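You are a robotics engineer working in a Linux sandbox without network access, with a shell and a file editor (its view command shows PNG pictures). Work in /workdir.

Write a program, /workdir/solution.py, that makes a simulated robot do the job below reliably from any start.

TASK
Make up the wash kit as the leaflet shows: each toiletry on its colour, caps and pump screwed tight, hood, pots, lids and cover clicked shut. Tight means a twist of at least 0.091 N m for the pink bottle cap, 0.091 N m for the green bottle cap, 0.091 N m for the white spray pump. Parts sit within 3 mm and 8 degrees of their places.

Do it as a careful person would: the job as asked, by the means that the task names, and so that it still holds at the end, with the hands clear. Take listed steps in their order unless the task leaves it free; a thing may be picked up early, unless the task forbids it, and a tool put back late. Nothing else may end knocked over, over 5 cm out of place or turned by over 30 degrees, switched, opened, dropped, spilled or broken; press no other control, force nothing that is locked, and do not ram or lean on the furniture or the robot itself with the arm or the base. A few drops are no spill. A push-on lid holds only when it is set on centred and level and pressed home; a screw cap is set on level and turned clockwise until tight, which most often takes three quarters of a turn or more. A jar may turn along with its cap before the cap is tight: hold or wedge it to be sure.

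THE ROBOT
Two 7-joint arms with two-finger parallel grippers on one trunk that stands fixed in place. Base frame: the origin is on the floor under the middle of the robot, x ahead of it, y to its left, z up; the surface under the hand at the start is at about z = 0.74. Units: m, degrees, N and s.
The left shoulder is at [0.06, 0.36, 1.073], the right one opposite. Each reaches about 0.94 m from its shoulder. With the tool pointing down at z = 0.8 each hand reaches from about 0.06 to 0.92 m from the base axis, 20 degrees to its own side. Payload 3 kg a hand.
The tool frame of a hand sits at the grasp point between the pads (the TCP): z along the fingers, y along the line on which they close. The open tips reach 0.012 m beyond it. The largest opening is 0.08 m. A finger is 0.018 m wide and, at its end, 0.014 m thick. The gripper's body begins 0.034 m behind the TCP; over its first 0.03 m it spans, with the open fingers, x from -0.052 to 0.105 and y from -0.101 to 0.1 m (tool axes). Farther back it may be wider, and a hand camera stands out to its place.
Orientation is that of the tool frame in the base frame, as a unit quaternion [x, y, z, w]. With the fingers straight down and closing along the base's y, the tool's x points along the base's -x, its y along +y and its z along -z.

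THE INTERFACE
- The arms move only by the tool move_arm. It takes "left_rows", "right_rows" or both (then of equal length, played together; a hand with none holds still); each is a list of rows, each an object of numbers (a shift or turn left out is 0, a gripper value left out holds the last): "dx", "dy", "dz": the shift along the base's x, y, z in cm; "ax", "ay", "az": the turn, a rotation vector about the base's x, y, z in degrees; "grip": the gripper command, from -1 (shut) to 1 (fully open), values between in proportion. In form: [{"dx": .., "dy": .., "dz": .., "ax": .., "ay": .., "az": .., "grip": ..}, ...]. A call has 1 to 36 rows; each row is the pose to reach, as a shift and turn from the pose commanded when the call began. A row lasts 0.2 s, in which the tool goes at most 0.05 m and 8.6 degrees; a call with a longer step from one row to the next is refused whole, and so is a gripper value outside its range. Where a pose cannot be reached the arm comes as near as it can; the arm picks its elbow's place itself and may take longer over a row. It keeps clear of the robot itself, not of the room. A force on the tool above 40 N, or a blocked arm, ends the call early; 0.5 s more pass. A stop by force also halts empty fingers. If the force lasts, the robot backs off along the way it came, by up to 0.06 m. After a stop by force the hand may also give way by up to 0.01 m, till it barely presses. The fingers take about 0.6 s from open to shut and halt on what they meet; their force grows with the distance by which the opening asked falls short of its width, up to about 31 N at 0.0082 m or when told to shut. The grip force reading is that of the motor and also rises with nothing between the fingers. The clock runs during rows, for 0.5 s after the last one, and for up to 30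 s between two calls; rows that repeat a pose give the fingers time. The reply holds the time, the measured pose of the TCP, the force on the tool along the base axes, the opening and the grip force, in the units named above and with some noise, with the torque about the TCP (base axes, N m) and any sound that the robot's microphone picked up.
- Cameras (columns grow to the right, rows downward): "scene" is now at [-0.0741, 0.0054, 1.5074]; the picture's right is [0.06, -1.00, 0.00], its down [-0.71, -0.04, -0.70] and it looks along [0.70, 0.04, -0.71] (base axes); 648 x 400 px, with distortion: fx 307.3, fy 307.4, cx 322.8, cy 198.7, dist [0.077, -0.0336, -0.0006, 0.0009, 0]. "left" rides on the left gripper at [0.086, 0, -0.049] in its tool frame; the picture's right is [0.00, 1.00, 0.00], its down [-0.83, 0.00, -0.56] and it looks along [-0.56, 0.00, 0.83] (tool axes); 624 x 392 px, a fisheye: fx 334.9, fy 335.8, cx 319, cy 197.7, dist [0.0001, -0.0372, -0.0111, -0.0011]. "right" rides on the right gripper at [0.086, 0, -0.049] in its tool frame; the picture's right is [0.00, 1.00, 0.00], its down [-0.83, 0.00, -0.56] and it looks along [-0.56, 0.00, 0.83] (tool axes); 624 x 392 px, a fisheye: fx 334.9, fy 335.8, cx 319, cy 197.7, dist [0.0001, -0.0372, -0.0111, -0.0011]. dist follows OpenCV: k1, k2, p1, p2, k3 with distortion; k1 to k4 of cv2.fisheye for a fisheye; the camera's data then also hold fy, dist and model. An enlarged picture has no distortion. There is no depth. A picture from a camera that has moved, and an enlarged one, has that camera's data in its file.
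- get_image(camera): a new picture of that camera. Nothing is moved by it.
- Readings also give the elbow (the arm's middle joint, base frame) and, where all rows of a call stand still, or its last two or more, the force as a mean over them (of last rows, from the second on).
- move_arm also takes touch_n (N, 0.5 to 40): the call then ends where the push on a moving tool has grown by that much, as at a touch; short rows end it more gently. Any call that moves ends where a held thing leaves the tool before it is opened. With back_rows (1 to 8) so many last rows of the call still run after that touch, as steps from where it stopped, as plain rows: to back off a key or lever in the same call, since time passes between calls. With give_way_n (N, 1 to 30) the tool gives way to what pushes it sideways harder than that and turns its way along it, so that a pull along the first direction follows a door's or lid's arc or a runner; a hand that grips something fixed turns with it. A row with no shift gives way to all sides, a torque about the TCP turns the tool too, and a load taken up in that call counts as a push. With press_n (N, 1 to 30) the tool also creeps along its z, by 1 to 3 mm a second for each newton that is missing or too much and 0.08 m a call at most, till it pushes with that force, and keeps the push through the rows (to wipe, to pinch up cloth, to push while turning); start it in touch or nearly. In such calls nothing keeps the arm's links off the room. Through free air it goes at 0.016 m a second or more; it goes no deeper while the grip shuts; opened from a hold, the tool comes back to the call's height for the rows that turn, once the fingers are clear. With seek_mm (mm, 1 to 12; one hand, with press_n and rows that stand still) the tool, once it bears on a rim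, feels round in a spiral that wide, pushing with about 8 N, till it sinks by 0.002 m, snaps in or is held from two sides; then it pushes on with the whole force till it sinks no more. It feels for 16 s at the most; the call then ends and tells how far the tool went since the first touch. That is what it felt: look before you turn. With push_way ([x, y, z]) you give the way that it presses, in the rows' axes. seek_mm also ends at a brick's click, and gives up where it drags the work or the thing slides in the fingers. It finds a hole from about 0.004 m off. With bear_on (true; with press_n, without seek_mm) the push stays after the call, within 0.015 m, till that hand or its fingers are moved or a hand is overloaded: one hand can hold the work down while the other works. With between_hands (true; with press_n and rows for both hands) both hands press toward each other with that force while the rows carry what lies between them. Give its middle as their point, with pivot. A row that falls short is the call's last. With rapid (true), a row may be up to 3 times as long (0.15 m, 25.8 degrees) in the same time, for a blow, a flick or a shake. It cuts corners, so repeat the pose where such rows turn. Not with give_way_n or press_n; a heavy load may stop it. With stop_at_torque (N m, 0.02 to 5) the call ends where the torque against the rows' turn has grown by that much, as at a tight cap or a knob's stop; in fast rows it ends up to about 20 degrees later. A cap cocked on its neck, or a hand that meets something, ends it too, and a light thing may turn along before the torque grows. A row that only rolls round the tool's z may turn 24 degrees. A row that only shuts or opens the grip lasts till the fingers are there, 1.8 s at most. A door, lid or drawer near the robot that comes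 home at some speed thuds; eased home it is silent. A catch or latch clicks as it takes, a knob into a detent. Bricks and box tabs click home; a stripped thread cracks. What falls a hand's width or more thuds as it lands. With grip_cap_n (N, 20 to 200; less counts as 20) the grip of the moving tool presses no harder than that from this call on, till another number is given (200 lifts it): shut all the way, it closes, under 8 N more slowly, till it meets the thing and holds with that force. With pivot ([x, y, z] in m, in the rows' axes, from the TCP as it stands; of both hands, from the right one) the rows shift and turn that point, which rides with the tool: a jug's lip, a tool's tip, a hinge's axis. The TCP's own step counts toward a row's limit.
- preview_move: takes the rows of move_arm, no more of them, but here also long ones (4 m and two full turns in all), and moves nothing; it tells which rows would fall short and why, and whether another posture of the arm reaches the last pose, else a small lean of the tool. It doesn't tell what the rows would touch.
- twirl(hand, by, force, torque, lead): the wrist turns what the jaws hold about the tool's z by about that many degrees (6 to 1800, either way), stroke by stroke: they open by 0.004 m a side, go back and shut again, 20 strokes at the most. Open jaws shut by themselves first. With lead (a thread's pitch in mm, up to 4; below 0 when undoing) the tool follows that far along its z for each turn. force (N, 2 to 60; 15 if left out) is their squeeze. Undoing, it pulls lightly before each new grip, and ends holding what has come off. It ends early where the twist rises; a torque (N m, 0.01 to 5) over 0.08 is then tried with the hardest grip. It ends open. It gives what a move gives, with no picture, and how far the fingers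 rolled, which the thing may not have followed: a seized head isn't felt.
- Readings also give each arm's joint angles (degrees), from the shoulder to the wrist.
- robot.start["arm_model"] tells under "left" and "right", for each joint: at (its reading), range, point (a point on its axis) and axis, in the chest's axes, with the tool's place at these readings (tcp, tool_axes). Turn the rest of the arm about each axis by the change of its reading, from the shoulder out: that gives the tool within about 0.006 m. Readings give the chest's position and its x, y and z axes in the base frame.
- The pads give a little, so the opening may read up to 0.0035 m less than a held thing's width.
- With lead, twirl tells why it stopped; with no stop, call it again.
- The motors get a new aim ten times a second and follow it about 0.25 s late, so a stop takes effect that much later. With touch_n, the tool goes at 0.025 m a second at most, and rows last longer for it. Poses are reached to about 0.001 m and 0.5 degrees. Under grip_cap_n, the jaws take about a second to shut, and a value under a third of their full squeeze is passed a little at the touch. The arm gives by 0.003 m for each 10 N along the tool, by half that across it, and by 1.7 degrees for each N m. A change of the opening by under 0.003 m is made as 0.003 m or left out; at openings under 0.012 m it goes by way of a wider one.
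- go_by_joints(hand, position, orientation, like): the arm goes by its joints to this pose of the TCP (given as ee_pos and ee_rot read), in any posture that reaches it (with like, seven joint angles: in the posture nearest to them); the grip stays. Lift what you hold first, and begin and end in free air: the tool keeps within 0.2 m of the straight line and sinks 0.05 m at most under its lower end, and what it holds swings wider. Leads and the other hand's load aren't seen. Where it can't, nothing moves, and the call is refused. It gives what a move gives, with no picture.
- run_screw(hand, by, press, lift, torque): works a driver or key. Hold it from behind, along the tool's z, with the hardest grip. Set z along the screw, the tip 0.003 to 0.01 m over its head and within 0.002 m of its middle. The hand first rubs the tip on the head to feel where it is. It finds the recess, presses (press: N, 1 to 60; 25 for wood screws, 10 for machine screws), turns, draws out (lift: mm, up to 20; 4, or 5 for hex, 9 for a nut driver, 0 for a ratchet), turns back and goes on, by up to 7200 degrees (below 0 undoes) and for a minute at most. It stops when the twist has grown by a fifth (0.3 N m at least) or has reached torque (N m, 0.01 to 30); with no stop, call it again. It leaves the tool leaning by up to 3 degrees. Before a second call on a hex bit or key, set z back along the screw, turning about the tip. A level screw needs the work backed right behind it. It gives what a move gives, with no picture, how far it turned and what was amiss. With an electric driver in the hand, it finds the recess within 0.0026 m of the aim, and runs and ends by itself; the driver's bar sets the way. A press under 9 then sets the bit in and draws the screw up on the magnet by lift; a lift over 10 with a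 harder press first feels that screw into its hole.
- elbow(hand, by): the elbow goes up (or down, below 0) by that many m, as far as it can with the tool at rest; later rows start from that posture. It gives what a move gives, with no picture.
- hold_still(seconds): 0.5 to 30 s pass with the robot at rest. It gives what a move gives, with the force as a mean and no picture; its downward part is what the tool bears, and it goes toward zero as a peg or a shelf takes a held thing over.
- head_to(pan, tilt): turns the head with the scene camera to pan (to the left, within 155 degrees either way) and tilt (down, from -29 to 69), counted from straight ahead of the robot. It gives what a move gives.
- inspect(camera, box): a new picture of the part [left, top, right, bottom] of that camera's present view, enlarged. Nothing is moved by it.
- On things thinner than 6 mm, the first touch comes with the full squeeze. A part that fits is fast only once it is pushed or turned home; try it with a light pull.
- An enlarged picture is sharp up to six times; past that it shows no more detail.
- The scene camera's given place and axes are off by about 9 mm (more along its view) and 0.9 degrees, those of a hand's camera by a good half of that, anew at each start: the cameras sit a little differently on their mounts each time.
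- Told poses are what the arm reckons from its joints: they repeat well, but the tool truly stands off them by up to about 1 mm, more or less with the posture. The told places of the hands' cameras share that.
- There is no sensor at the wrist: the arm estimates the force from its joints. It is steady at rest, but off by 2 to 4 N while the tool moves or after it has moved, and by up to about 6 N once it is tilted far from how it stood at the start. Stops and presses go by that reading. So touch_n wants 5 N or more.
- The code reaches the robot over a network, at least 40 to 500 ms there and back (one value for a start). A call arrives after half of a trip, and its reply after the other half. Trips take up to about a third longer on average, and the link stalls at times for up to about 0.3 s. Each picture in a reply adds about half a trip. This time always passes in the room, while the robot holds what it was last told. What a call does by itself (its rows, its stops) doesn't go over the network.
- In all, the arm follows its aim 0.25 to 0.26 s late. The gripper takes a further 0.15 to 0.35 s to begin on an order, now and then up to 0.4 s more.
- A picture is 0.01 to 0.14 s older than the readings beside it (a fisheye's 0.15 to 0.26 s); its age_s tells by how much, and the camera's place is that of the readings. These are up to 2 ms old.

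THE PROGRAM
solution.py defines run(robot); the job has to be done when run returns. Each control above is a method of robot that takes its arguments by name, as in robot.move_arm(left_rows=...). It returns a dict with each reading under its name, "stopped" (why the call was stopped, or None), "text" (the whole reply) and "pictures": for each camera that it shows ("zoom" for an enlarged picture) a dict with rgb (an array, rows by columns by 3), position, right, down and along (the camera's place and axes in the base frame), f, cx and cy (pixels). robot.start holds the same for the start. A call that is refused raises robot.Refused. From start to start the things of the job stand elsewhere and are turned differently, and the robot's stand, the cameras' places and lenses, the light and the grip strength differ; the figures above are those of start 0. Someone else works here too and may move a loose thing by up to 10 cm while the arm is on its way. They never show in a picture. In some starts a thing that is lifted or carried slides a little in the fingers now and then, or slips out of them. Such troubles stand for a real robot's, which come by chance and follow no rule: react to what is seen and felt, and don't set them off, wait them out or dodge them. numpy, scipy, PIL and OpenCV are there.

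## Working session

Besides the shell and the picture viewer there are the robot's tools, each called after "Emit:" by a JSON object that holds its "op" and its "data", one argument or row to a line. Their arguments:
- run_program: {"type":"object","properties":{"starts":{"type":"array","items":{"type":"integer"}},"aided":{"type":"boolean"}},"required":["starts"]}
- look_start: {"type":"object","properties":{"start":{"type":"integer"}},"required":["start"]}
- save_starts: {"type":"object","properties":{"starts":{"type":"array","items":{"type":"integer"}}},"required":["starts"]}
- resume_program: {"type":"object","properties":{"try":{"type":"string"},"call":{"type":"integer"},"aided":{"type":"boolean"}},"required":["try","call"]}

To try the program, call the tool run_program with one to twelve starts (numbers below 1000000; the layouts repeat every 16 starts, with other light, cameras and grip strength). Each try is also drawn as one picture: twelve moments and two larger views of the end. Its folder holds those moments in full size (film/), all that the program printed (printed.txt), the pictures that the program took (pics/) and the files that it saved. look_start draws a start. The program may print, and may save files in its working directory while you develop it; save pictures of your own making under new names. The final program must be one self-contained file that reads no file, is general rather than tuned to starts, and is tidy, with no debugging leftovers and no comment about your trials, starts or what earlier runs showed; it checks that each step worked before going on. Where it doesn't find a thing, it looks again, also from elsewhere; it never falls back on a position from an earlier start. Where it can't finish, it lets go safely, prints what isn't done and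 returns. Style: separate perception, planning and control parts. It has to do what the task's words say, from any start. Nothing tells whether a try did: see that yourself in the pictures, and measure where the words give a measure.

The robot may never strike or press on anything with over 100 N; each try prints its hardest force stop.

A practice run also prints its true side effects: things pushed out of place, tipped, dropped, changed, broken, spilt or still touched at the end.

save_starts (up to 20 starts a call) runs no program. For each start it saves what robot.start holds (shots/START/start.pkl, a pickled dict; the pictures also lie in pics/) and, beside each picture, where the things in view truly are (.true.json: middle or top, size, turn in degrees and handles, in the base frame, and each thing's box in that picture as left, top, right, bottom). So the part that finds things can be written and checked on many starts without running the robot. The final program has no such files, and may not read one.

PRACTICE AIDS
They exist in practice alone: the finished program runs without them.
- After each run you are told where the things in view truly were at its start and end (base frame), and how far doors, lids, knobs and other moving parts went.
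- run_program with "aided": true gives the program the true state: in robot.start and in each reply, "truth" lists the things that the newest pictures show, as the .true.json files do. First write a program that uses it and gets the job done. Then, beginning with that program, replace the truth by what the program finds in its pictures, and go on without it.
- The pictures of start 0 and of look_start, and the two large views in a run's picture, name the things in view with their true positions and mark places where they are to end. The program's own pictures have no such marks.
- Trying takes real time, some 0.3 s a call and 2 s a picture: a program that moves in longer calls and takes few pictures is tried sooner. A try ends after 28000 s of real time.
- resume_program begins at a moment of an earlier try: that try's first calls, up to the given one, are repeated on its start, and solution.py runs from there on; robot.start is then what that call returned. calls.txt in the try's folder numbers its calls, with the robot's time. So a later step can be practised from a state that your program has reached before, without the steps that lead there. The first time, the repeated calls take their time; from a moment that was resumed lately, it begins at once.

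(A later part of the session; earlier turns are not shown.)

```bash
cd /workdir; cat src/5_job.py dev/devrun.py dev/ck.py dev/mont.py dev/truth.py
```

```text
# ======================================================================================
# The job
# ======================================================================================

ATTEMPTS = 4


class Job:
    def __init__(self, robot):
        self.world = World()
        self.crew = Crew(robot, self.world)
        self.lookout = Lookout(self.crew)
        self.handler = Handler(self.crew, self.lookout)
        self.rack_home, self.done = None, []

    def persist(self, action, *arguments):
        """Does something; after trouble it frees the hand, finds what has gone astray, and tries again."""
        for tries_left in range(ATTEMPTS)[::-1]:
            try:
                return action(*arguments)
            except Trouble as trouble:
                note("TROUBLE", trouble, arm=self.crew.busy)
                if not tries_left:
                    raise
                self.recover(trouble)

    def recover(self, trouble):
        arm = self.crew.busy
        if arm.grasp and isinstance(trouble, Missing) and trouble.name == arm.grasp.name:
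            self.world.put(trouble.name, righted(arm.pose @ arm.grasp.pose))
            self.handler.let_go(arm)
        elif arm.grasp:
            self.handler.put_back(arm)
        if isinstance(trouble, Missing):
            self.lookout.search(trouble.name)

    def set_aside(self, name, keep_free=()):
        """Moves a loose part to a free spot in easy reach."""
        world, shape = self.world, SHAPES[name]
        arm = self.crew.arm_for(world.poses[name][1, 3])
        self.lookout.measure(arm, name)
        goal = free_spots(arm.reach, shape, world.poses[name], [*world.footprints(name).values(), *keep_free])[0]
        holds = [replace(hold, drop=0, pitches=LEANS) for hold in HOLDS[shape][:1]]
        way = self.handler.choose(arm, name, goal, holds, shape.symmetry)
        self.handler.take(arm, name, way)
        goal = goal @ upright(yaw=way.spins[1])
        self.handler.carry(arm, goal, 0)
        self.handler.lower(arm, goal, 0)
        self.handler.let_go(arm)
        world.put(name, goal)

    def arrange(self):
        """Brings the case, and the long divider on its rack, within easy reach."""
        world, left = self.world, self.crew.left
        self.rack_home = world.poses["rack"]
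        drawn = rack_goal(left.reach, self.rack_home)
        prints = world.footprints("case")
        loose = {name: p for name, p in prints.items() if name in FITTINGS and name not in world.bases and name != "cover"}
        fixed = [prints["cover"], prints["stand"], prints["rack"]]
        goal = case_goal([arm.reach for arm in self.crew.arms], world.poses["case"], fixed, loose.values(), footprint(RACK, drawn))
        sweeps = [footprint(CASE, world.poses["case"], goal), footprint(RACK, self.rack_home, drawn)]
        note("arrange: case", world.poses["case"], "->", goal, "rack pull", offset(drawn, self.rack_home))
        for name, print_ in loose.items():
            if min(floor_gap(print_, sweep) for sweep in sweeps) < 8:
                self.persist(self.set_aside, name, sweeps)
        if goal is not world.poses["case"]:
            self.persist(self.move_case, goal)
        self.persist(self.move_rack, drawn)

    def move_case(self, goal):
        arm = self.crew.use(self.crew.left)
        self.lookout.measure(arm, "case")
        self.handler.drag(arm, "case", goal, WALL_HOLDS)
        self.world.put("case", goal)

    def move_rack(self, goal):
        """Draws the rack along by the divider that is nearest."""
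        world = self.world
        if offset(goal, world.poses["rack"]) > 1:
            arm = self.crew.use(self.crew.left)
            nearest = min(world.riders("rack"), key=lambda name: apply(inverse(goal), world.poses[name][:3, 3])[1])
            self.lookout.measure(arm, nearest)
            end = goal @ inverse(world.poses["rack"]) @ world.poses[nearest]
            self.handler.drag(arm, nearest, end, RACK_HOLDS, world.riders("rack"))
            world.put("rack", goal)

    def pick_arm(self, name):
        """The arm that takes a part to its seat most easily."""
        def effort(arm):
            ways = self.handler.transfers(arm, name, self.world.seat(name), HOLDS[SHAPES[name]], SHAPES[name].symmetry)
            return ways[0][0] + (arm is not self.crew.busy) if ways else np.inf

        return self.crew.use(min(self.crew.arms, key=effort))

    def mount(self, name):
        """Takes a part to its seat and fastens it there."""
        world, handler, fitting, shape = self.world, self.handler, FITTINGS[name], SHAPES[name]
        arm = self.pick_arm(name)
        self.lookout.measure(arm, fitting.base)
        view = self.lookout.measure(arm, name)
        if "bottle" in name:
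            self.lookout.read_label(arm, name, view)
        way = handler.choose(arm, name, world.seat(name), HOLDS[shape], shape.symmetry)
        handler.take(arm, name, way)
        handler.carry(arm, world.seat(name) @ upright(yaw=way.spins[1]), fitting.entry)
        self.lookout.glance(arm, fitting.base, world.seat(name)[:3, 3] if fitting.base == "case" else None)
        goal = world.seat(name) @ upright(yaw=way.spins[1])
        tool = handler.lower(arm, goal, fitting.entry, fitting.rest, way.hold.drop)
        if fitting.fastening == "screw":
            handler.screw(arm, goal)
        elif fitting.fastening and not way.hold.drop:
            handler.push(arm, tool, PUSHES if fitting.fastening == "click" else PUSHES[:1])
        handler.let_go(arm)
        world.poses[name], world.bases[name] = world.seat(name), fitting.base
        if fitting.fastening in ("click", "press") and not arm.clicked:
            handler.press_home(arm, name, 22 * (name == "purple pot"))
            if not arm.clicked:
                note("NO CLICK", name)

    def true_up(self, name):
        """Looks whether a part is on its place, and moves it there with its stack if it is not."""
        world, arm, handle = self.world, self.crew.busy, FITTINGS[name].handle
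        foot = world.foot(name)
        for tries_left in range(3)[::-1]:
            view = self.lookout.measure(arm, name, "case")
            if "bottle" in foot and handle:
                self.lookout.read_label(arm, foot, view)
            pose, symmetry = world.poses[foot], SHAPES[foot].symmetry
            wanted = world.seat(foot) @ (ROOM_FOR_SOAP_LID if name == "purple pot" else np.eye(4))
            askew = wrap(yaw_of(pose) - yaw_of(wanted), symmetry) if symmetry else 0.0
            note("  CHECK", name, (inverse(wanted) @ pose)[:2, 3], askew)
            if not (handle and tries_left) or offset(pose, wanted) < (0.8 if name == "purple pot" else 1.3) and abs(askew) < 3.5:
                break
            goal = upright(*wanted[:2, 3], pose[2, 3], yaw_of(pose) - askew)
            self.handler.shift(arm, handle, goal @ inverse(pose) @ world.poses[handle])

    def pack(self, name):
        if not self.world.is_packed(name):
            self.mount(name)
        self.true_up(name)
        self.done.append(name)

    def steps(self):
        packing = [(self.persist, self.pack, name) for name in FITTINGS]
        return [(self.lookout.survey,), (self.arrange,), *packing[:2], (lambda: self.persist(self.move_rack, self.rack_home),), *packing[2:]]

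    def finish(self):
        arm = self.crew.busy
        if arm.grasp:
            self.handler.put_back(arm)
        self.crew.park(arm)



# ---- development only
import pickle, time, traceback, os, io
np.set_printoptions(precision=2, suppress=True, linewidth=220)
TRUE = {"case": "grey wash case", "long divider": "long divider", "first short divider": "short divider", "second short divider": "short divider",
        "pink bottle": "pink travel bottle", "green bottle": "green travel bottle", "blue bottle": "blue spray bottle", "first nozzle": "white bottle nozzle",
        "second nozzle": "white bottle nozzle", "pump": "white spray pump", "pink cap": "pink bottle cap", "green cap": "green bottle cap", "hood": "blue spray hood",
        "orange pot": "orange cream pot", "soap holder": "yellow soap holder", "tube": "small black tube", "soap": "small soap cake", "purple pot": "purple cream pot"}
class Counting:
    def __init__(self, robot, n): self.r, self.n, self.start, self.Refused, self.truth, self.t, self.all = robot, n, robot.start, robot.Refused, [], 0, {}
    def __getattr__(self, name):
        f = getattr(self.r, name)
        def call(**kw):
            self.n += 1
            r = f(**kw)
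            self.t = r.get('time_s', self.t)
            if r.get('truth'):
                self.truth = r['truth']
                for t in self.truth:
                    if t['name'] in ('short divider', 'white bottle nozzle'): continue
                    c = 1000 * np.array(t['centre']); old = self.all.get(t['name'])
                    if old is not None and np.linalg.norm(c - old) > 6: log('      true move %s %s -> %s tilt %s yaw %s' % (t['name'], fmt(old), fmt(c), t.get('tilt'), t.get('yaw')))
                    self.all[t['name']] = c
            for l in r['text'].split('\n'):
                if l.startswith('heard'): log('      #%d %s' % (self.n, l))
            if r.get('stopped') and 'as much as was asked' not in r['stopped'] and 'torque grew' not in r['stopped']: log('      stopped #%d %s' % (self.n, r['stopped'][:150]))
            return r
        return call
ROBOT = None; LOG = None
def log(line):
    global LOG
    if ROBOT is None: return print(line)
    LOG = LOG or open('log.txt', 'w'); LOG.write(line + '\n'); LOG.flush()
def fmt(v):
    if isinstance(v, np.ndarray) and v.shape == (4, 4): return '(%.1f %.1f %.1f y%.1f)' % (*v[:3, 3], yaw_of(v))
    if isinstance(v, (float, np.floating)): return '%.2f' % v
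    if isinstance(v, np.ndarray): return '[' + ' '.join('%.1f' % x for x in v.ravel()) + ']'
    return str(v)
def note(*a, arm=None, view=None, sighting=None, name=None, pose=None):
    line = '#%d ' % (ROBOT.n if ROBOT else 0) + ' '.join(fmt(v) for v in a)
    if arm:
        line += ' | w%.1f f%s %s' % (arm.width, fmt(arm.force), 'touch' if 'as much as was asked' in str(arm.stopped) else 'twist' if 'torque grew' in str(arm.stopped) else '')
    if pose is not None and ROBOT:
        ts = [t for t in ROBOT.truth if t['name'] == TRUE.get(name)]
        if ts:
            t = min(ts, key=lambda t: np.linalg.norm(1000 * np.array(t['centre'][:2]) - pose[:2, 3]))
            line += ' ERR %s %s' % (fmt(pose[:2, 3] - 1000 * np.array(t['centre'][:2])), '%.0f' % wrap(yaw_of(pose) - t['yaw'], SHAPES[name].symmetry) if SHAPES[name].symmetry else '')
    log(line)
    if view is not None and ROBOT:
        im = view.picture['rgb'].copy()
        if sighting is not None and sighting.edges is not None:
            e = sighting.edges; m = abs(e.misfit(view, sighting.pose)) < max(.4, 1.6 / view.scale(sighting.pose[:3, 3]))
            for q, ok, s in zip(view.project(apply(sighting.pose, e.points)), m, e.strength):
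                cv2.circle(im, tuple(np.rint(q).astype(int)), 2, (0, 255, 255) if ok and s > .5 else (255, 0, 0), -1)
        cv2.putText(im, '#%d' % ROBOT.n, (5, 25), 0, .8, (255, 0, 255), 2)
        cv2.imwrite('fit%04d%s.jpg' % (ROBOT.n, 'c' if name == 'case' else ''), im[..., ::-1])
class Saver(pickle.Pickler):
    def persistent_id(self, o):
        if isinstance(o, Counting): return ('robot',)
        if isinstance(o, type) and globals().get(o.__name__) is o and o.__module__ == Job.__module__: return ('class', o.__name__)
        if isinstance(o, np.ndarray) and o.ndim == 3 and o.dtype == np.uint8: return ('picture', o.shape)
class Loader(pickle.Unpickler):
    def persistent_load(self, p):
        return ROBOT if p[0] == 'robot' else globals()[p[1]] if p[0] == 'class' else np.zeros(p[1], np.uint8)
def save(job, k):
    with open('ck%02d.pkl' % k, 'wb') as f: Saver(f).dump((job, k, ROBOT.n))
def run(robot):
    global ROBOT
    ROBOT = Counting(robot, 0)
    if RESUME: job, first, ROBOT.n = Loader(open(RESUME, 'rb')).load()
    else: job, first = Job(ROBOT), 0
    for k, (step, *arguments) in enumerate(job.steps()):
        if first <= k <= LAST:
            t = time.process_time()
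            try: step(*arguments)
            except Exception:
                log(traceback.format_exc()); print('FAILED step', k, arguments[-1:], traceback.format_exc().strip().split('\n')[-1][:150]); break
            save(job, k + 1); log('== step %d done; resume ck%02d at call %d; t %.0f cpu %.0f' % (k, k + 1, ROBOT.n, ROBOT.t, time.process_time() - t))
    if 'EXTRA' in globals(): EXTRA(job)
    elif LAST > 22:
        try: job.finish()
        except Exception: log(traceback.format_exc())
import sys, glob, pickle, json
sys.path.insert(0,'/workdir/dev')
src=''.join(open(f).read() for f in sorted(glob.glob('/workdir/src/[0-9]*.py')))+open('/workdir/dev/devrun.py').read()
open('/tmp/sol_dev.py','w').write(src); sys.path.insert(0,'/tmp')
from sol_dev import *
from mont import mont
from PIL import Image
def loadjob(path): return Loader(open(path,'rb')).load()[0]
def load(f):
    f=f.replace('.png','')
    p=json.load(open(f+'.json')); p={k:(np.array(v) if isinstance(v,list) else v) for k,v in p.items()}; p['rgb']=np.array(Image.open(f+'.png').convert('RGB')); return p
def draw(view,sight,im=None):
    im=view.picture['rgb'].copy() if im is None else im
    if sight is not None and sight.edges is not None:
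        e=sight.edges; m=abs(e.misfit(view,sight.pose))<max(.4,1.6/view.scale(sight.pose[:3,3]))
        for q,ok,s in zip(view.project(apply(sight.pose,e.points)),m,e.strength): cv2.circle(im,tuple(np.rint(q).astype(int)),2,(0,255,255) if ok and s>.5 else (255,0,0),-1)
    return im
import sys, glob
from PIL import Image
def mont(fs,out,cols=2,scale=1.0):
    ims=[Image.open(f).convert('RGB') if isinstance(f,str) else Image.fromarray(f) for f in fs]
    ims=[i.resize((int(i.width*scale),int(i.height*scale)),Image.LANCZOS) if scale!=1 else i for i in ims]
    w=max(i.width for i in ims); h=max(i.height for i in ims)
    W=Image.new('RGB',(cols*w,((len(ims)+cols-1)//cols)*h))
    for i,im in enumerate(ims): W.paste(im,((i%cols)*w,(i//cols)*h))
    W.save(out)
if __name__=='__main__':
    mont(sys.argv[4:],sys.argv[1],int(sys.argv[2]),float(sys.argv[3]))
import json, numpy as np
def truth(s):
    things={}
    for c in ['scene','left','right']:
        for t in json.load(open(f'/workdir/shots/{s%16}/pics/000_{c}.true.json'))['things']:
            things.setdefault((t['name'],tuple(t['centre'])),t)
    return list(things.values())
```

```bash
cd /workdir; cut -c1-190 runs/034_start2/log.txt | sed -n 1,400p | grep -v "identified\|  over\|  saw case" | head -230
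```

```text
#24 calibrated right 10 (689.1 6.6 738.3 y-98.7) 0.10 [4.8 0.8 -0.6] 1.00
#49 calibrated left 10 (689.1 5.4 739.4 y-98.8) 0.15 [-4.2 1.7 0.9] 1.00
#51 touched left 738.90 739.38 (550.0 60.0 739.4 y0.0)
#51 calibrated left 10 (689.2 5.4 739.2 y-98.8) 0.15 [-4.1 1.5 1.0] 1.00
#54 touched right 739.58 738.34 (550.0 -100.0 738.3 y0.0)
#54 calibrated right 10 (689.1 6.6 738.4 y-98.7) 0.11 [4.7 0.9 -0.7] 1.00
== step 0 done; resume ck01 at call 54; t 135 cpu 32
#54 arrange: case (689.1 6.6 738.4 y-98.7) -> (670.0 0.0 738.4 y-90.0) rack pull 10.00
#58   plan case left 0.29 take [-8.8 -0.0 0.0] put [0.0 -0.0 0.0] at [-80.5 -27.0 29.0] drop 0.00
#63   took case error [0.2 0.1 -0.7] 28.00 | w2.6 f[-0.3 -1.7 0.7] 
      true move grey wash case [689.0 5.0 752.0] -> [670.0 0.0 752.0] tilt 0 yaw -90.0
#67   saw second short divider (771.8 292.5 746.8 y-94.6) 0.67 moved [0.2 -0.9 -0.4] 0.19 ERR [-0.2 -0.5] -1
#68   plan second short divider left 1.89 take [-94.6 -15.0 0.0] put [-94.6 -15.0 0.0] at [-0.3 0.0 22.9] drop 0.00
#70   saw second short divider (771.8 292.9 747.2 y-94.5) 0.91 moved [-0.0 0.4 -0.1] 0.07 ERR [-0.2 -0.1] -1
#73   took second short divider error [-0.1 0.3 -0.2] 28.20 | w3.6 f[-0.8 -1.1 1.0] 
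      true move long divider [852.0 287.0 757.0] -> [842.0 287.0 757.0] tilt 0 yaw -95.0
== step 1 done; resume ck02 at call 75; t 173 cpu 1
#79   saw long divider (842.4 285.8 747.1 y-94.3) 0.79 moved [-0.6 -1.7 -0.1] 0.17 ERR [0.4 -1.2] 1
#80   plan long divider left 2.33 take [-94.3 -0.0 0.0] put [-90.1 -0.0 0.0] at [0.0 0.0 21.0] drop 0.00
#82   saw long divider (842.0 285.9 747.2 y-94.8) 0.98 moved [-0.4 0.1 -0.1] -0.50 ERR [0.0 -1.1] 0
#85   took long divider error [0.4 -0.2 -0.3] 28.00 | w3.2 f[-0.6 -0.5 0.1] 
#86   in hand long divider 0.97 [0.1 -0.2 0.1] [-0.1 -0.3 -0.0]
      true move long divider [842.0 287.0 758.0] -> [670.0 -1.0 794.0] tilt 0 yaw -91.0
#88   carried long divider 1.00 [0.0 -0.1 -0.1] [0.0 -0.9 0.1]
      true move long divider [670.0 0.0 794.0] -> [670.0 2.0 780.0] tilt 2 yaw -90.0
      true move long divider [670.0 2.0 780.0] -> [671.0 1.0 754.0] tilt 0 yaw -90.0
#91   lowered [0.7 0.2 -0.2] [-0.1 0.0 0.1] | w3.2 f[-0.4 0.5 1.4] touch
#94   saw long divider (669.6 -2.1 743.2 y-89.9) 0.89 moved [0.1 -2.0 -0.1] 0.09 ERR [-0.4 -3.1] 0
#94   CHECK long divider [2.0 0.1] 0.09
== step 2 done; resume ck03 at call 94; t 208 cpu 1
#98   saw first short divider (801.4 289.6 746.9 y-94.8) 0.56 moved [-0.8 -0.9 -0.3] 0.27 ERR [-0.6 -0.4] 0
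#99   plan first short divider left 0.69 take [-94.8 -0.0 0.0] put [-0.0 -0.0 0.0] at [-20.0 0.0 21.0] drop 0.00
#101   saw first short divider (802.0 289.8 747.1 y-94.8) 0.99 moved [0.6 0.2 -0.1] 0.05 ERR [-0.0 -0.2] 0
#104   took first short divider error [-0.4 -0.1 0.2] 28.00 | w3.2 f[-0.4 0.4 2.4] 
#105   in hand first short divider 1.00 [1.0 -0.2 0.1] [-0.0 -0.2 -0.0]
#107   carried first short divider 0.96 [0.1 0.0 1.0] [-0.0 1.6 0.1]
#107   SLID
#115   lowered [0.2 -0.1 0.3] [0.1 0.3 -0.0] | w3.2 f[-1.0 -1.7 2.5] touch
#118   saw first short divider (671.0 26.5 743.2 y0.0) 0.70 moved [0.9 -0.2 0.0] 0.14 ERR [1.0 -0.5] 0
#118   CHECK first short divider [0.9 -0.2] 0.14
== step 3 done; resume ck04 at call 118; t 246 cpu 1
#120   saw second short divider (761.1 292.5 746.8 y-94.8) 0.57 moved [-0.8 -1.1 -0.5] -0.28 ERR [-0.9 -0.5] 0
#121   plan second short divider left 1.89 take [-94.8 -15.0 0.0] put [-94.8 -15.0 0.0] at [-0.3 0.0 22.9] drop 0.00
#123   saw second short divider (761.9 292.7 747.1 y-94.8) 0.87 moved [0.8 0.2 -0.1] 0.05 ERR [-0.1 -0.3] 0
#126   took second short divider error [-0.3 0.2 -0.1] 28.20 | w3.6 f[-0.3 0.3 2.9] 
== step 4 done; resume ck05 at call 128; t 262 cpu 0
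#132   saw second short divider (770.0 291.3 746.8 y-94.7) 0.57 moved [-1.8 -0.7 -0.5] 0.05 ERR [-1.0 0.3] 0
#133   plan second short divider left 0.61 take [-94.7 -0.0 0.0] put [-0.1 -0.0 0.0] at [20.0 0.0 21.0] drop 0.00
#135   saw second short divider (770.9 291.2 747.1 y-94.6) 0.87 moved [0.9 -0.1 -0.1] 0.12 ERR [-0.1 0.2] 0
#138   took second short divider error [-0.4 0.2 -0.6] 27.70 | w3.2 f[-0.4 0.7 1.9] 
#139   in hand second short divider 0.87 [0.4 0.0 0.1] [-0.1 -0.2 -0.2]
#141   carried second short divider 0.93 [-2.2 -0.0 0.0] [-0.0 -4.9 0.2]
#141   SLID
#144   lowered [0.8 -0.0 7.0] [-0.2 0.1 0.2] | w3.2 f[-0.7 -0.9 0.8] touch
#145   urged [0.5 0.1 7.0] | w3.2 f[-0.8 -1.6 10.2] 
#148   lowered [1.1 0.1 7.2] [-0.1 0.1 -0.3] | w3.2 f[1.1 0.0 -0.5] touch
#149   urged [0.7 0.2 7.2] | w3.2 f[1.8 -0.1 9.7] 
#153   lowered [0.1 0.1 7.2] [-0.1 0.1 -0.1] | w3.2 f[-1.2 -0.3 3.8] touch
#154   urged [-0.2 0.3 7.2] | w3.2 f[-1.0 0.7 9.9] 
#157   lowered [0.6 0.4 7.5] [-0.1 0.1 -0.0] | w3.2 f[0.8 -2.4 3.5] touch
#158   urged [0.5 0.3 7.5] | w3.2 f[1.3 -1.4 8.9] 
#165   lowered [0.8 -0.0 7.8] [-0.2 0.2 0.1] | w3.2 f[-1.2 -0.4 2.2] touch
#166   urged [0.7 0.1 7.7] | w3.2 f[-0.4 -1.3 8.3] 
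#169   lowered [0.6 0.1 7.9] [-0.2 0.1 0.1] | w3.2 f[-1.2 -1.4 1.1] touch
#170   urged [0.6 0.2 7.8] | w3.2 f[-1.2 -1.6 8.6] 
#171 TROUBLE the second short divider does not go in | w3.2 f[0.0 -2.2 1.1] 
#179   saw second short divider (771.0 295.8 746.9 y-94.6) 0.56 moved [0.0 4.6 -0.3] 0.00 ERR [-1.0 -0.2] 0
#180   plan second short divider left 0.61 take [-94.6 -0.0 0.0] put [0.6 -0.0 0.0] at [20.0 0.0 21.0] drop 0.00
#182   saw second short divider (771.3 295.9 747.1 y-94.6) 0.87 moved [0.3 0.1 -0.1] -0.02 ERR [-0.7 -0.1] 0
#185   took second short divider error [0.3 -0.2 -0.4] 28.40 | w3.2 f[-1.9 1.2 1.2] 
#186   in hand second short divider 0.87 [0.5 0.1 0.1] [-0.1 -0.2 -0.1]
#188   carried second short divider 0.97 [-1.2 -0.1 -0.7] [0.0 -10.6 0.4]
#188   SLID
#191   lowered [0.2 -0.2 11.4] [0.1 0.1 0.0] | w3.2 f[-0.1 -2.7 1.6] touch
#192   urged [0.4 -0.2 11.3] | w3.2 f[-3.9 -2.2 10.2] 
#196   lowered [0.9 0.3 15.8] [-0.1 0.2 -0.1] | w3.2 f[-0.2 -1.1 0.6] touch
#197   urged [0.8 0.2 12.1] | w3.2 f[-0.2 1.5 8.1] 
#203   lowered [0.8 -0.1 12.3] [-0.2 0.2 0.1] | w3.2 f[-1.9 0.4 1.4] touch
#204   urged [0.1 0.1 10.6] | w3.2 f[-1.3 0.8 8.4] 
#207   lowered [0.3 0.1 11.3] [-0.1 0.3 0.2] | w3.2 f[-1.4 -1.6 2.1] touch
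#208   urged [0.3 0.1 10.8] | w3.2 f[-0.9 -0.4 9.4] 
#215   lowered [0.5 0.0 11.4] [-0.0 -0.2 -0.3] | w3.2 f[-0.9 -1.5 2.2] touch
#216   urged [0.3 0.4 10.6] | w3.2 f[1.0 -1.5 8.5] 
#219   lowered [2.3 -0.1 19.4] [-0.3 2.8 0.1] | w3.2 f[-1.3 -1.8 -0.4] touch
#220   urged [0.7 0.8 11.2] | w3.2 f[-1.0 -1.7 7.4] 
#221 TROUBLE the second short divider does not go in | w3.2 f[-1.0 -2.4 -1.3] 
#230   saw second short divider (771.1 298.8 746.8 y-94.7) 0.74 moved [-0.2 2.9 -0.4] -0.03 ERR [-0.9 -0.2] 0
#231   plan second short divider left 0.62 take [-94.7 -0.0 0.0] put [2.0 -0.0 0.0] at [20.0 0.0 21.0] drop 0.00
#233   saw second short divider (771.5 299.0 747.2 y-94.6) 0.90 moved [0.4 0.2 -0.0] 0.06 ERR [-0.5 0.0] 0
#236   took second short divider error [-0.2 0.5 -1.1] 27.60 | w3.2 f[-1.3 0.0 -0.3] 
#237   in hand second short divider 0.85 [-0.0 0.1 0.0] [-0.0 -0.1 -0.1]
#239   carried second short divider 0.83 [0.9 0.0 -0.5] [0.0 -1.4 0.1]
#242   lowered [0.9 -0.1 -0.8] [-0.1 0.2 0.1] | w3.2 f[-0.6 -1.2 1.6] touch
#245   saw second short divider (677.4 -29.8 743.2 y1.9) 0.95 moved [1.5 -0.8 -0.0] 0.15 ERR [2.4 -0.8] -0
#245   CHECK second short divider [1.4 -0.9] 0.15
== step 5 done; resume ck06 at call 245; t 483 cpu 3
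#249   saw pink bottle (727.7 141.1 739.1 y-90.0) 0.88 moved [-0.7 0.3 -0.2] -0.00 ERR [-0.3 0.1] -7
#249   label pink bottle -85.00 ERR [-0.3 0.1] -2
#250   plan pink bottle left 0.05 take [-25.0 -0.0 0.0] put [-28.2 -0.0 0.0] at [0.0 0.0 76.5] drop 0.00
#252   saw pink bottle (727.7 141.0 739.2 y-85.0) 0.88 moved [0.1 -0.1 -0.0] 0.00 ERR [-0.3 -0.0] -2
#255   took pink bottle error [0.2 -0.2 -0.2] 16.30 | w19.4 f[-1.2 -0.5 3.7] 
#256   in hand pink bottle 0.87 [0.2 0.1 0.0] [-0.0 -0.3 0.0]
      true move pink travel bottle [728.0 141.0 778.0] -> [700.0 53.0 822.0] tilt 1 yaw -86.0
#258   carried pink bottle 0.85 [0.3 -0.1 -0.2] [0.1 0.0 0.0]
      true move pink travel bottle [700.0 53.0 822.0] -> [700.0 53.0 805.0] tilt 1 yaw -86.0
      true move pink travel bottle [700.0 53.0 805.0] -> [701.0 54.0 782.0] tilt 1 yaw -86.0
#261   lowered [0.5 0.5 0.0] [0.1 -0.1 -0.0] | w19.4 f[0.2 -0.3 2.7] touch
#264   saw pink bottle (699.3 53.8 743.2 y-88.2) 0.86 moved [-1.4 0.8 0.0] -0.00 ERR [0.3 -0.2] -2
#264   CHECK pink bottle [-0.8 -1.4] -0.00
== step 6 done; resume ck07 at call 264; t 508 cpu 1
#268   saw green bottle (675.9 211.6 739.0 y-90.0) 0.88 moved [0.3 -0.2 -0.2] 0.00 ERR [-0.1 -0.4] -39
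#268   label green bottle -52.00 ERR [-0.1 -0.4] -1
#269   plan green bottle left 0.10 take [-7.0 -0.0 0.0] put [-43.2 -0.0 0.0] at [0.0 0.0 76.5] drop 0.00
#271   saw green bottle (676.0 211.8 739.0 y-52.0) 0.89 moved [0.1 0.3 -0.2] -0.00 ERR [-0.0 -0.2] -1
#274   took green bottle error [0.0 0.2 -0.1] 16.20 | w19.2 f[-2.1 0.2 1.6] 
#275   in hand green bottle 0.86 [0.3 -0.1 0.1] [-0.0 -0.5 0.0]
      true move green travel bottle [676.0 212.0 778.0] -> [703.0 -1.0 822.0] tilt 1 yaw -86.0
#277   carried green bottle 0.84 [0.6 -0.2 -0.8] [0.1 -0.5 -0.0]
      true move green travel bottle [703.0 -1.0 822.0] -> [702.0 -1.0 805.0] tilt 1 yaw -86.0
      true move green travel bottle [702.0 -1.0 805.0] -> [702.0 -2.0 782.0] tilt 1 yaw -86.0
#280   lowered [0.4 -0.9 0.0] [-0.2 0.2 0.2] | w19.2 f[-0.2 -0.3 4.3] touch
#283   saw green bottle (701.1 -1.1 743.3 y-88.2) 1.00 moved [-0.9 0.2 0.1] 0.00 ERR [-0.9 -1.1] -1
#283   CHECK green bottle [-0.2 -0.9] 0.00
== step 7 done; resume ck08 at call 283; t 535 cpu 1
#287   saw blue bottle (679.4 326.9 739.1 y-90.0) 0.95 moved [-0.9 0.7 -0.2] -0.00 ERR [0.4 -0.1] 3
#287   label blue bottle -92.00 ERR [0.4 -0.1] 1
#288   plan blue bottle left 0.17 take [-17.0 -0.0 0.0] put [-13.2 -0.0 0.0] at [0.0 0.0 76.5] drop 0.00
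#290   saw blue bottle (679.0 326.8 739.1 y-92.0) 0.88 moved [-0.4 -0.0 -0.2] 0.00 ERR [-0.0 -0.2] 1
#293   took blue bottle error [-0.3 0.1 -0.2] 16.20 | w18.8 f[-0.1 -1.6 2.4] 
#294   in hand blue bottle 0.86 [0.1 -0.2 0.1] [-0.0 -0.5 -0.0]
      true move blue spray bottle [679.0 327.0 778.0] -> [704.0 -55.0 822.0] tilt 1 yaw -89.0
#296   carried blue bottle 0.85 [0.0 -0.1 -0.0] [-0.0 0.2 0.0]
      true move blue spray bottle [704.0 -55.0 822.0] -> [703.0 -55.0 805.0] tilt 1 yaw -89.0
      true move blue spray bottle [704.0 -54.0 805.0] -> [704.0 -55.0 782.0] tilt 1 yaw -88.0
#304   lowered [0.4 -0.6 0.3] [-0.1 0.3 0.4] | w18.8 f[-1.0 -1.4 6.2] 
#307   saw blue bottle (702.3 -55.6 743.2 y-88.2) 0.88 moved [-1.5 -0.5 0.0] -0.00 ERR [-0.7 -0.6] -0
#307   CHECK blue bottle [0.5 -1.6] -0.00
== step 8 done; resume ck09 at call 307; t 571 cpu 1
#310   saw pink bottle (698.7 55.1 742.3 y-88.2) 0.77 moved [-0.4 1.4 -0.1] 0.00 ERR [-0.3 1.1] -2
#312   saw first nozzle (706.6 -258.7 746.5 y-90.0) 0.91 moved [-0.0 0.3 0.0] -0.00 ERR [-0.4 0.3] 
#313   plan first nozzle right 0.12 take [30.0 -0.0 0.0] put [31.8 -0.0 0.0] at [0.0 0.0 20.0] drop 0.00
#315   saw first nozzle (706.5 -258.5 746.5 y-90.0) 0.86 moved [-0.1 0.1 0.0] 0.00 ERR [-0.5 0.5] 
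#318   took first nozzle error [-0.2 -0.4 -0.5] 16.60 | w18.8 f[1.5 4.0 3.5] 
#319   in hand first nozzle 0.75 [-0.4 0.6 0.0] [-0.0 -0.3 -0.0]
#321   carried first nozzle 0.84 [0.2 -0.0 -0.1] [0.0 0.1 0.0]
#322   saw pink bottle (698.7 54.9 742.3 y-88.2) 0.81 moved [0.0 -0.1 -0.1] 0.00 ERR [-0.3 0.9] -2
#324   lowered [-0.0 0.2 2.1] [0.1 -0.1 -0.2] | w18.8 f[0.3 1.6 1.4] touch
#325   pressed 8 [0.2 -0.2 1.8] | w18.8 f[0.6 2.8 8.2] 
#330   saw first nozzle (698.8 55.4 809.1 y-88.0) 1.00 moved [0.8 -0.6 -0.0] -0.00 ERR [-0.2 1.4] 
#330   CHECK first nozzle [-1.4 -0.9] 0.00
== step 9 done; resume ck10 at call 330; t 610 cpu 1
#332   saw green bottle (701.1 0.3 742.6 y-88.0) 0.86 moved [0.3 0.0 0.1] 0.00 ERR [-0.9 0.3] -1
#334   saw second nozzle (721.9 -202.5 746.5 y-90.0) 0.87 moved [0.1 0.5 0.1] -0.00 ERR [-0.1 0.5] 
#335   plan second nozzle right 0.03 take [15.0 -0.0 0.0] put [32.0 -0.0 0.0] at [0.0 0.0 20.0] drop 0.00
#337   saw second nozzle (721.9 -202.3 746.6 y-90.0) 0.86 moved [0.0 0.2 0.1] 0.00 ERR [-0.1 0.7] 
#340   took second nozzle error [-0.2 -0.5 -0.6] 18.50 | w18.6 f[1.6 1.3 0.1] 
#341   in hand second nozzle 0.71 [0.1 0.0 0.2] [0.0 -0.0 -0.0]
#343   carried second nozzle 0.82 [6.7 0.3 -4.0] [0.0 -1.0 0.0]
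#343   SLID
#344   saw green bottle (701.0 0.1 742.4 y-88.0) 0.85 moved [-0.0 -0.2 -0.1] -0.00 ERR [-1.0 0.1] -1
#347   lowered [0.1 0.1 12.3] [0.0 0.1 0.1] | w18.6 f[0.7 2.1 1.2] touch
#348   urged [-0.1 -0.1 12.1] | w18.6 f[1.2 1.6 8.7] 
#351   lowered [0.9 0.5 12.1] [0.1 -0.1 -0.0] | w18.6 f[0.1 1.9 -0.4] touch
#352   urged [0.1 0.3 12.3] | w18.6 f[0.7 3.2 9.4] 
#360   lowered [0.3 -0.0 11.6] [0.0 0.1 0.1] | w18.6 f[1.4 1.1 2.0] touch
#361   urged [0.1 0.1 11.3] | w18.8 f[0.8 2.4 9.0] 
#364   lowered [0.7 0.7 11.4] [-0.1 0.0 0.1] | w18.8 f[1.3 1.6 -1.6] touch
#365   urged [-0.1 0.2 10.6] | w18.8 f[1.4 1.6 8.5] 
#368   lowered [0.7 0.6 11.3] [0.0 0.0 0.1] | w18.8 f[1.8 1.8 2.1] touch
#369   urged [-0.1 0.2 10.9] | w18.8 f[0.8 2.6 8.8] 
#372   lowered [0.6 -0.0 11.2] [-0.0 -0.2 -0.0] | w18.8 f[-0.7 3.3 -0.8] touch
#373   urged [-0.1 -0.1 11.2] | w18.8 f[-0.7 2.3 9.8] 
#374 TROUBLE the second nozzle does not go in | w18.8 f[0.4 2.4 -3.1] 
#381   saw green bottle (700.7 0.9 742.4 y-88.0) 0.85 moved [-0.3 0.9 -0.0] 0.00 ERR [-1.3 0.9] -1
#383   saw second nozzle (727.1 -196.9 746.4 y-90.0) 0.25 moved [5.2 5.4 0.0] 0.00 ERR [-1.9 4.1] 
#385   saw second nozzle (729.6 -197.9 746.4 y-90.0) 1.00 moved [7.7 4.3 -0.0] -0.00 ERR [0.6 3.1] 
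#386   plan second nozzle right 0.02 take [15.0 -0.0 0.0] put [32.0 -0.0 0.0] at [0.0 0.0 20.0] drop 0.00
#388   saw second nozzle (731.5 -199.6 746.8 y-90.0) 0.82 moved [2.0 -1.6 0.3] 0.00 ERR [2.5 1.4] 
#391   took second nozzle error [-0.0 -0.5 -0.1] 15.80 | w19.2 f[1.2 1.9 -0.2] 
#392   in hand second nozzle 0.61 [-1.6 -0.4 -0.1] [0.0 0.3 0.0]
#394   carried second nozzle 0.77 [4.9 0.3 -3.0] [0.0 -6.3 0.0]
#394   SLID
#395   saw green bottle (700.8 0.9 742.4 y-88.0) 0.85 moved [0.1 -0.0 -0.0] -0.00 ERR [-1.2 0.9] -1
#398   lowered [0.9 0.6 5.1] [-0.0 -0.1 0.0] | w19.2 f[0.3 2.0 0.1] touch
#399   urged [0.4 0.1 4.6] | w19.2 f[1.8 3.0 9.6] 
#402   lowered [-0.2 0.2 5.1] [-0.0 -0.1 0.0] | w19.2 f[-0.1 3.3 0.8] touch
#403   urged [-0.9 0.6 0.3] | w19.2 f[0.7 2.3 9.5] 
#404   pressed 8 [-0.6 0.5 0.3] | w19.2 f[0.7 2.1 8.0] 
#409   saw second nozzle (700.4 1.8 809.1 y-88.1) 1.00 moved [-0.8 0.9 -0.0] -0.00 ERR [0.4 0.8] 
#409   CHECK second nozzle [-1.8 -1.6] 0.00
== step 10 done; resume ck11 at call 409; t 731 cpu 2
#411   saw blue bottle (702.2 -54.0 742.5 y-88.1) 0.83 moved [-0.1 0.4 0.1] -0.00 ERR [-0.8 1.0] -0
#413   saw pump (686.2 -333.5 750.3 y-90.0) 0.99 moved [0.1 0.6 -0.1] -0.00 ERR [0.2 1.5] 
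#414   plan pump right 0.04 take [-0.0 -0.0 0.0] put [31.9 -0.0 0.0] at [0.0 0.0 69.0] drop 0.00
#416   saw pump (686.4 -333.6 750.3 y-90.0) 0.96 moved [0.1 -0.1 -0.2] 0.00 ERR [0.4 1.4] 
#419   took pump error [0.3 0.0 -0.1] 26.10 | w26.4 f[-0.1 3.7 1.8] 
#420   in hand pump 0.70 [-0.2 0.0 -0.2] [-0.0 -0.1 -0.0]
      true move white spray pump [686.0 -334.0 795.0] -> [703.0 -55.0 882.0] tilt 1 yaw -71.0
#422   carried pump 0.68 [0.4 0.0 0.8] [0.0 -1.2 0.0]
#423   saw blue bottle (702.1 -54.3 742.5 y-88.1) 0.81 moved [-0.2 -0.3 0.1] -0.00 ERR [-0.9 0.7] -0
      true move white spray pump [703.0 -55.0 882.0] -> [703.0 -54.0 865.0] tilt 1 yaw -71.0
      true move white spray pump [703.0 -55.0 865.0] -> [703.0 -55.0 802.0] tilt 1 yaw -70.0
#427   lowered [0.6 -0.3 6.2] [-0.2 0.1 0.1] | w26.4 f[0.3 1.0 1.9] touch
#429   turned 76.87 0 [1.8 -0.2 5.0] | w26.4 f[0.8 -1.5 17.9] 
#437   turned 314.46 0 [1.7 3.2 2.1] | w26.4 f[-1.6 5.3 21.4] 
#445   turned 552.57 0 [2.9 -1.4 0.5] | w26.4 f[5.8 -0.5 17.0] 
      true move blue spray bottle [699.0 -54.0 781.0] -> [706.0 -59.0 782.0] tilt 0 yaw -166.0
      true move white spray pump [699.0 -54.0 798.0] -> [706.0 -59.0 797.0] tilt 0 yaw -141.0
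#453   turned 790.57 0 [2.4 -2.1 -1.3] | w26.4 f[1.5 -3.3 21.0] 
#461   turned 900.10 1 [2.9 -1.0 -2.5] | w26.4 f[-0.3 2.0 1.0] twist
#463   turned 902.31 2 [3.0 -1.4 -4.0] | w26.8 f[1.7 1.9 3.2] twist
#468   saw pump (702.3 -56.5 751.9 y-88.3) 1.00 moved [-0.3 -2.5 -0.0] -0.00 ERR [-0.7 0.5] 
#468   label blue bottle None
#470   label blue bottle None
#472   label blue bottle 96.00 ERR [-0.7 0.5] -1
#472   CHECK pump [2.9 -2.1] -175.71
#473   plan pump right 0.88 take [-9.0 -0.0 0.0] put [166.7 -0.0 0.0] at [0.0 0.0 69.0] drop 0.00
#475   saw pump (702.7 -56.5 751.6 y96.0) 0.95 moved [0.4 -0.0 -0.3] -0.00 ERR [-0.3 0.5] 
#478   took pump error [0.1 0.1 0.0] 24.70 | w26.4 f[-0.4 1.9 1.8] 
#479   in hand pump 0.53 [-0.0 0.1 0.1] [0.0 0.1 0.0]
#481   shifted [-0.0 0.5 -0.2] | w26.4 f[0.5 1.8 0.7] 
#484   saw pump (703.4 -51.4 751.9 y-88.3) 1.00 moved [-1.1 1.8 -0.1] -0.00 ERR [-0.6 1.6] 
#484   label blue bottle -87.00 ERR [-0.6 1.6] 0
#484   CHECK pump [-1.9 -1.0] 1.29
#485   plan pump right 0.07 take [33.0 -0.0 0.0] put [31.7 -0.0 0.0] at [0.0 0.0 69.0] drop 0.00
#487   saw pump (703.4 -51.5 751.6 y-87.0) 0.96 moved [0.0 -0.0 -0.3] -0.00 ERR [-0.6 1.5] 
#490   took pump error [0.3 0.4 -0.4] 24.80 | w26.4 f[0.7 2.5 1.4] 
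#491   in hand pump 0.68 [0.1 0.1 0.0] [0.0 0.0 0.0]
#493   shifted [-0.2 -0.1 -0.2] | w26.4 f[-2.0 2.3 -0.5] 
#496   saw pump (704.3 -54.0 751.9 y-88.3) 0.99 moved [0.0 -0.4 -0.1] -0.00 ERR [-0.7 1.0] 
```

```bash
cd /workdir; cut -c1-170 runs/034_start3/log.txt | head -60; ls runs/034_start3 | head -30; ls runs/034_start3/pics | head -50
```

```text
#24 calibrated right 10 (706.9 -18.4 740.0 y-95.3) 0.11 [-1.0 0.8 16.7] 1.00
#49 calibrated left 10 (706.1 -18.6 739.1 y-95.3) 0.19 [-2.5 4.6 1.9] 1.01
#49   identified cover None None
#49   identified pink bottle (826.0 110.7 739.5 y-90.0) 0.84 ERR [1.0 0.7] 14
#49   identified green bottle (702.8 156.5 739.4 y-90.0) 0.83 ERR [0.8 1.5] 29
#49   identified blue bottle (683.7 319.4 739.4 y-90.0) 0.80 ERR [-0.3 0.4] -6
#49   identified long divider (853.4 275.2 747.5 y-84.4) 0.84 ERR [1.4 0.2] 1
#49   identified first short divider (811.9 271.6 747.5 y-85.8) 0.79 ERR [-0.1 0.6] -1
#49   identified second short divider (772.1 267.6 747.5 y-85.6) 0.77 ERR [0.1 0.6] -1
#49   identified tube (572.0 391.5 739.5 y-91.3) 0.72 ERR [1.0 0.5] -5
#49   identified orange pot (579.1 126.5 739.5 y-90.0) 0.94 ERR [0.1 0.5] 
#49   identified purple pot (666.7 429.2 739.4 y-90.0) 0.87
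#49   identified pot lid (568.2 -360.0 739.5 y-90.0) 0.87
#49   identified soap holder (693.7 244.1 739.6 y-106.2) 0.94 ERR [0.7 0.1] -0
#49   identified soap lid (809.0 -180.4 739.7 y-60.2) 0.95
#49   identified soap (600.5 325.4 739.6 y-107.0) 0.87 ERR [-0.5 0.4] 1
#49   identified pump (690.9 -362.9 751.7 y-90.0) 0.83 ERR [0.9 0.1] 
#49   identified pink cap (705.2 -158.8 739.6 y-90.0) 0.96 ERR [1.2 0.2] 
#49   identified green cap (634.9 -141.5 739.6 y-90.0) 0.94 ERR [0.9 0.5] 
#49   identified hood (605.1 -242.2 739.5 y-90.0) 0.92
#49   identified first nozzle (711.6 -228.1 747.7 y-90.0) 0.96 ERR [0.6 -0.1] 
#49   identified second nozzle (702.8 -285.7 747.6 y-90.0) 0.94 ERR [0.8 0.3] 
#51   search cover
#51   identified cover None None
#53   search cover
#53   identified cover None None
#55   search cover
#55   identified cover None None
#57   search cover
#57   identified cover None None
#59   search cover
#59   identified cover None None
#61   search cover
#61   identified cover None None
#63   search cover
#63   identified cover None None
#65   search cover
#65   identified cover None None
#68   search cover
#68   identified cover None None
#70   search cover
#70   identified cover None None
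#72   search cover
#72   identified cover None None
#74   search cover
#74   identified cover None None
#76   search cover
#76   identified cover (953.2 -262.7 740.0 y-120.5) 0.00
#78   search cover
#78   identified cover None None
#80   search cover
#80   identified cover None None
#83   search cover
#83   identified cover None None
Traceback (most recent call last):
  File "solution.py", line 1782, in run
    try: step(*arguments)
         ~~~~^^^^^^^^^^^^
  File "solution.py", line 1289, in survey
    self.search(name)
calls.txt
film
film.png
fit0051.jpg
fit0053.jpg
fit0055.jpg
fit0057.jpg
fit0059.jpg
fit0061.jpg
fit0063.jpg
fit0065.jpg
fit0068.jpg
fit0070.jpg
fit0072.jpg
fit0074.jpg
fit0076.jpg
fit0078.jpg
fit0080.jpg
fit0083.jpg
log.txt
pics
printed.txt
solution.py
000_left.json
000_left.png
000_right.json
000_right.png
000_scene.json
000_scene.png
002_zoom.json
002_zoom.png
005_zoom.json
005_zoom.png
007_zoom.json
007_zoom.png
009_zoom.json
009_zoom.png
012_zoom.json
012_zoom.png
015_zoom.json
015_zoom.png
017_zoom.json
017_zoom.png
020_zoom.json
020_zoom.png
022_zoom.json
022_zoom.png
025_zoom.json
025_zoom.png
027_zoom.json
027_zoom.png
030_zoom.json
030_zoom.png
034_zoom.json
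034_zoom.png
037_zoom.json
037_zoom.png
039_zoom.json
039_zoom.png
041_zoom.json
041_zoom.png
044_zoom.json
044_zoom.png
047_zoom.json
047_zoom.png
049_zoom.json
049_zoom.png
052_zoom.json
052_zoom.png
054_zoom.json
054_zoom.png
057_zoom.json
057_zoom.png
```

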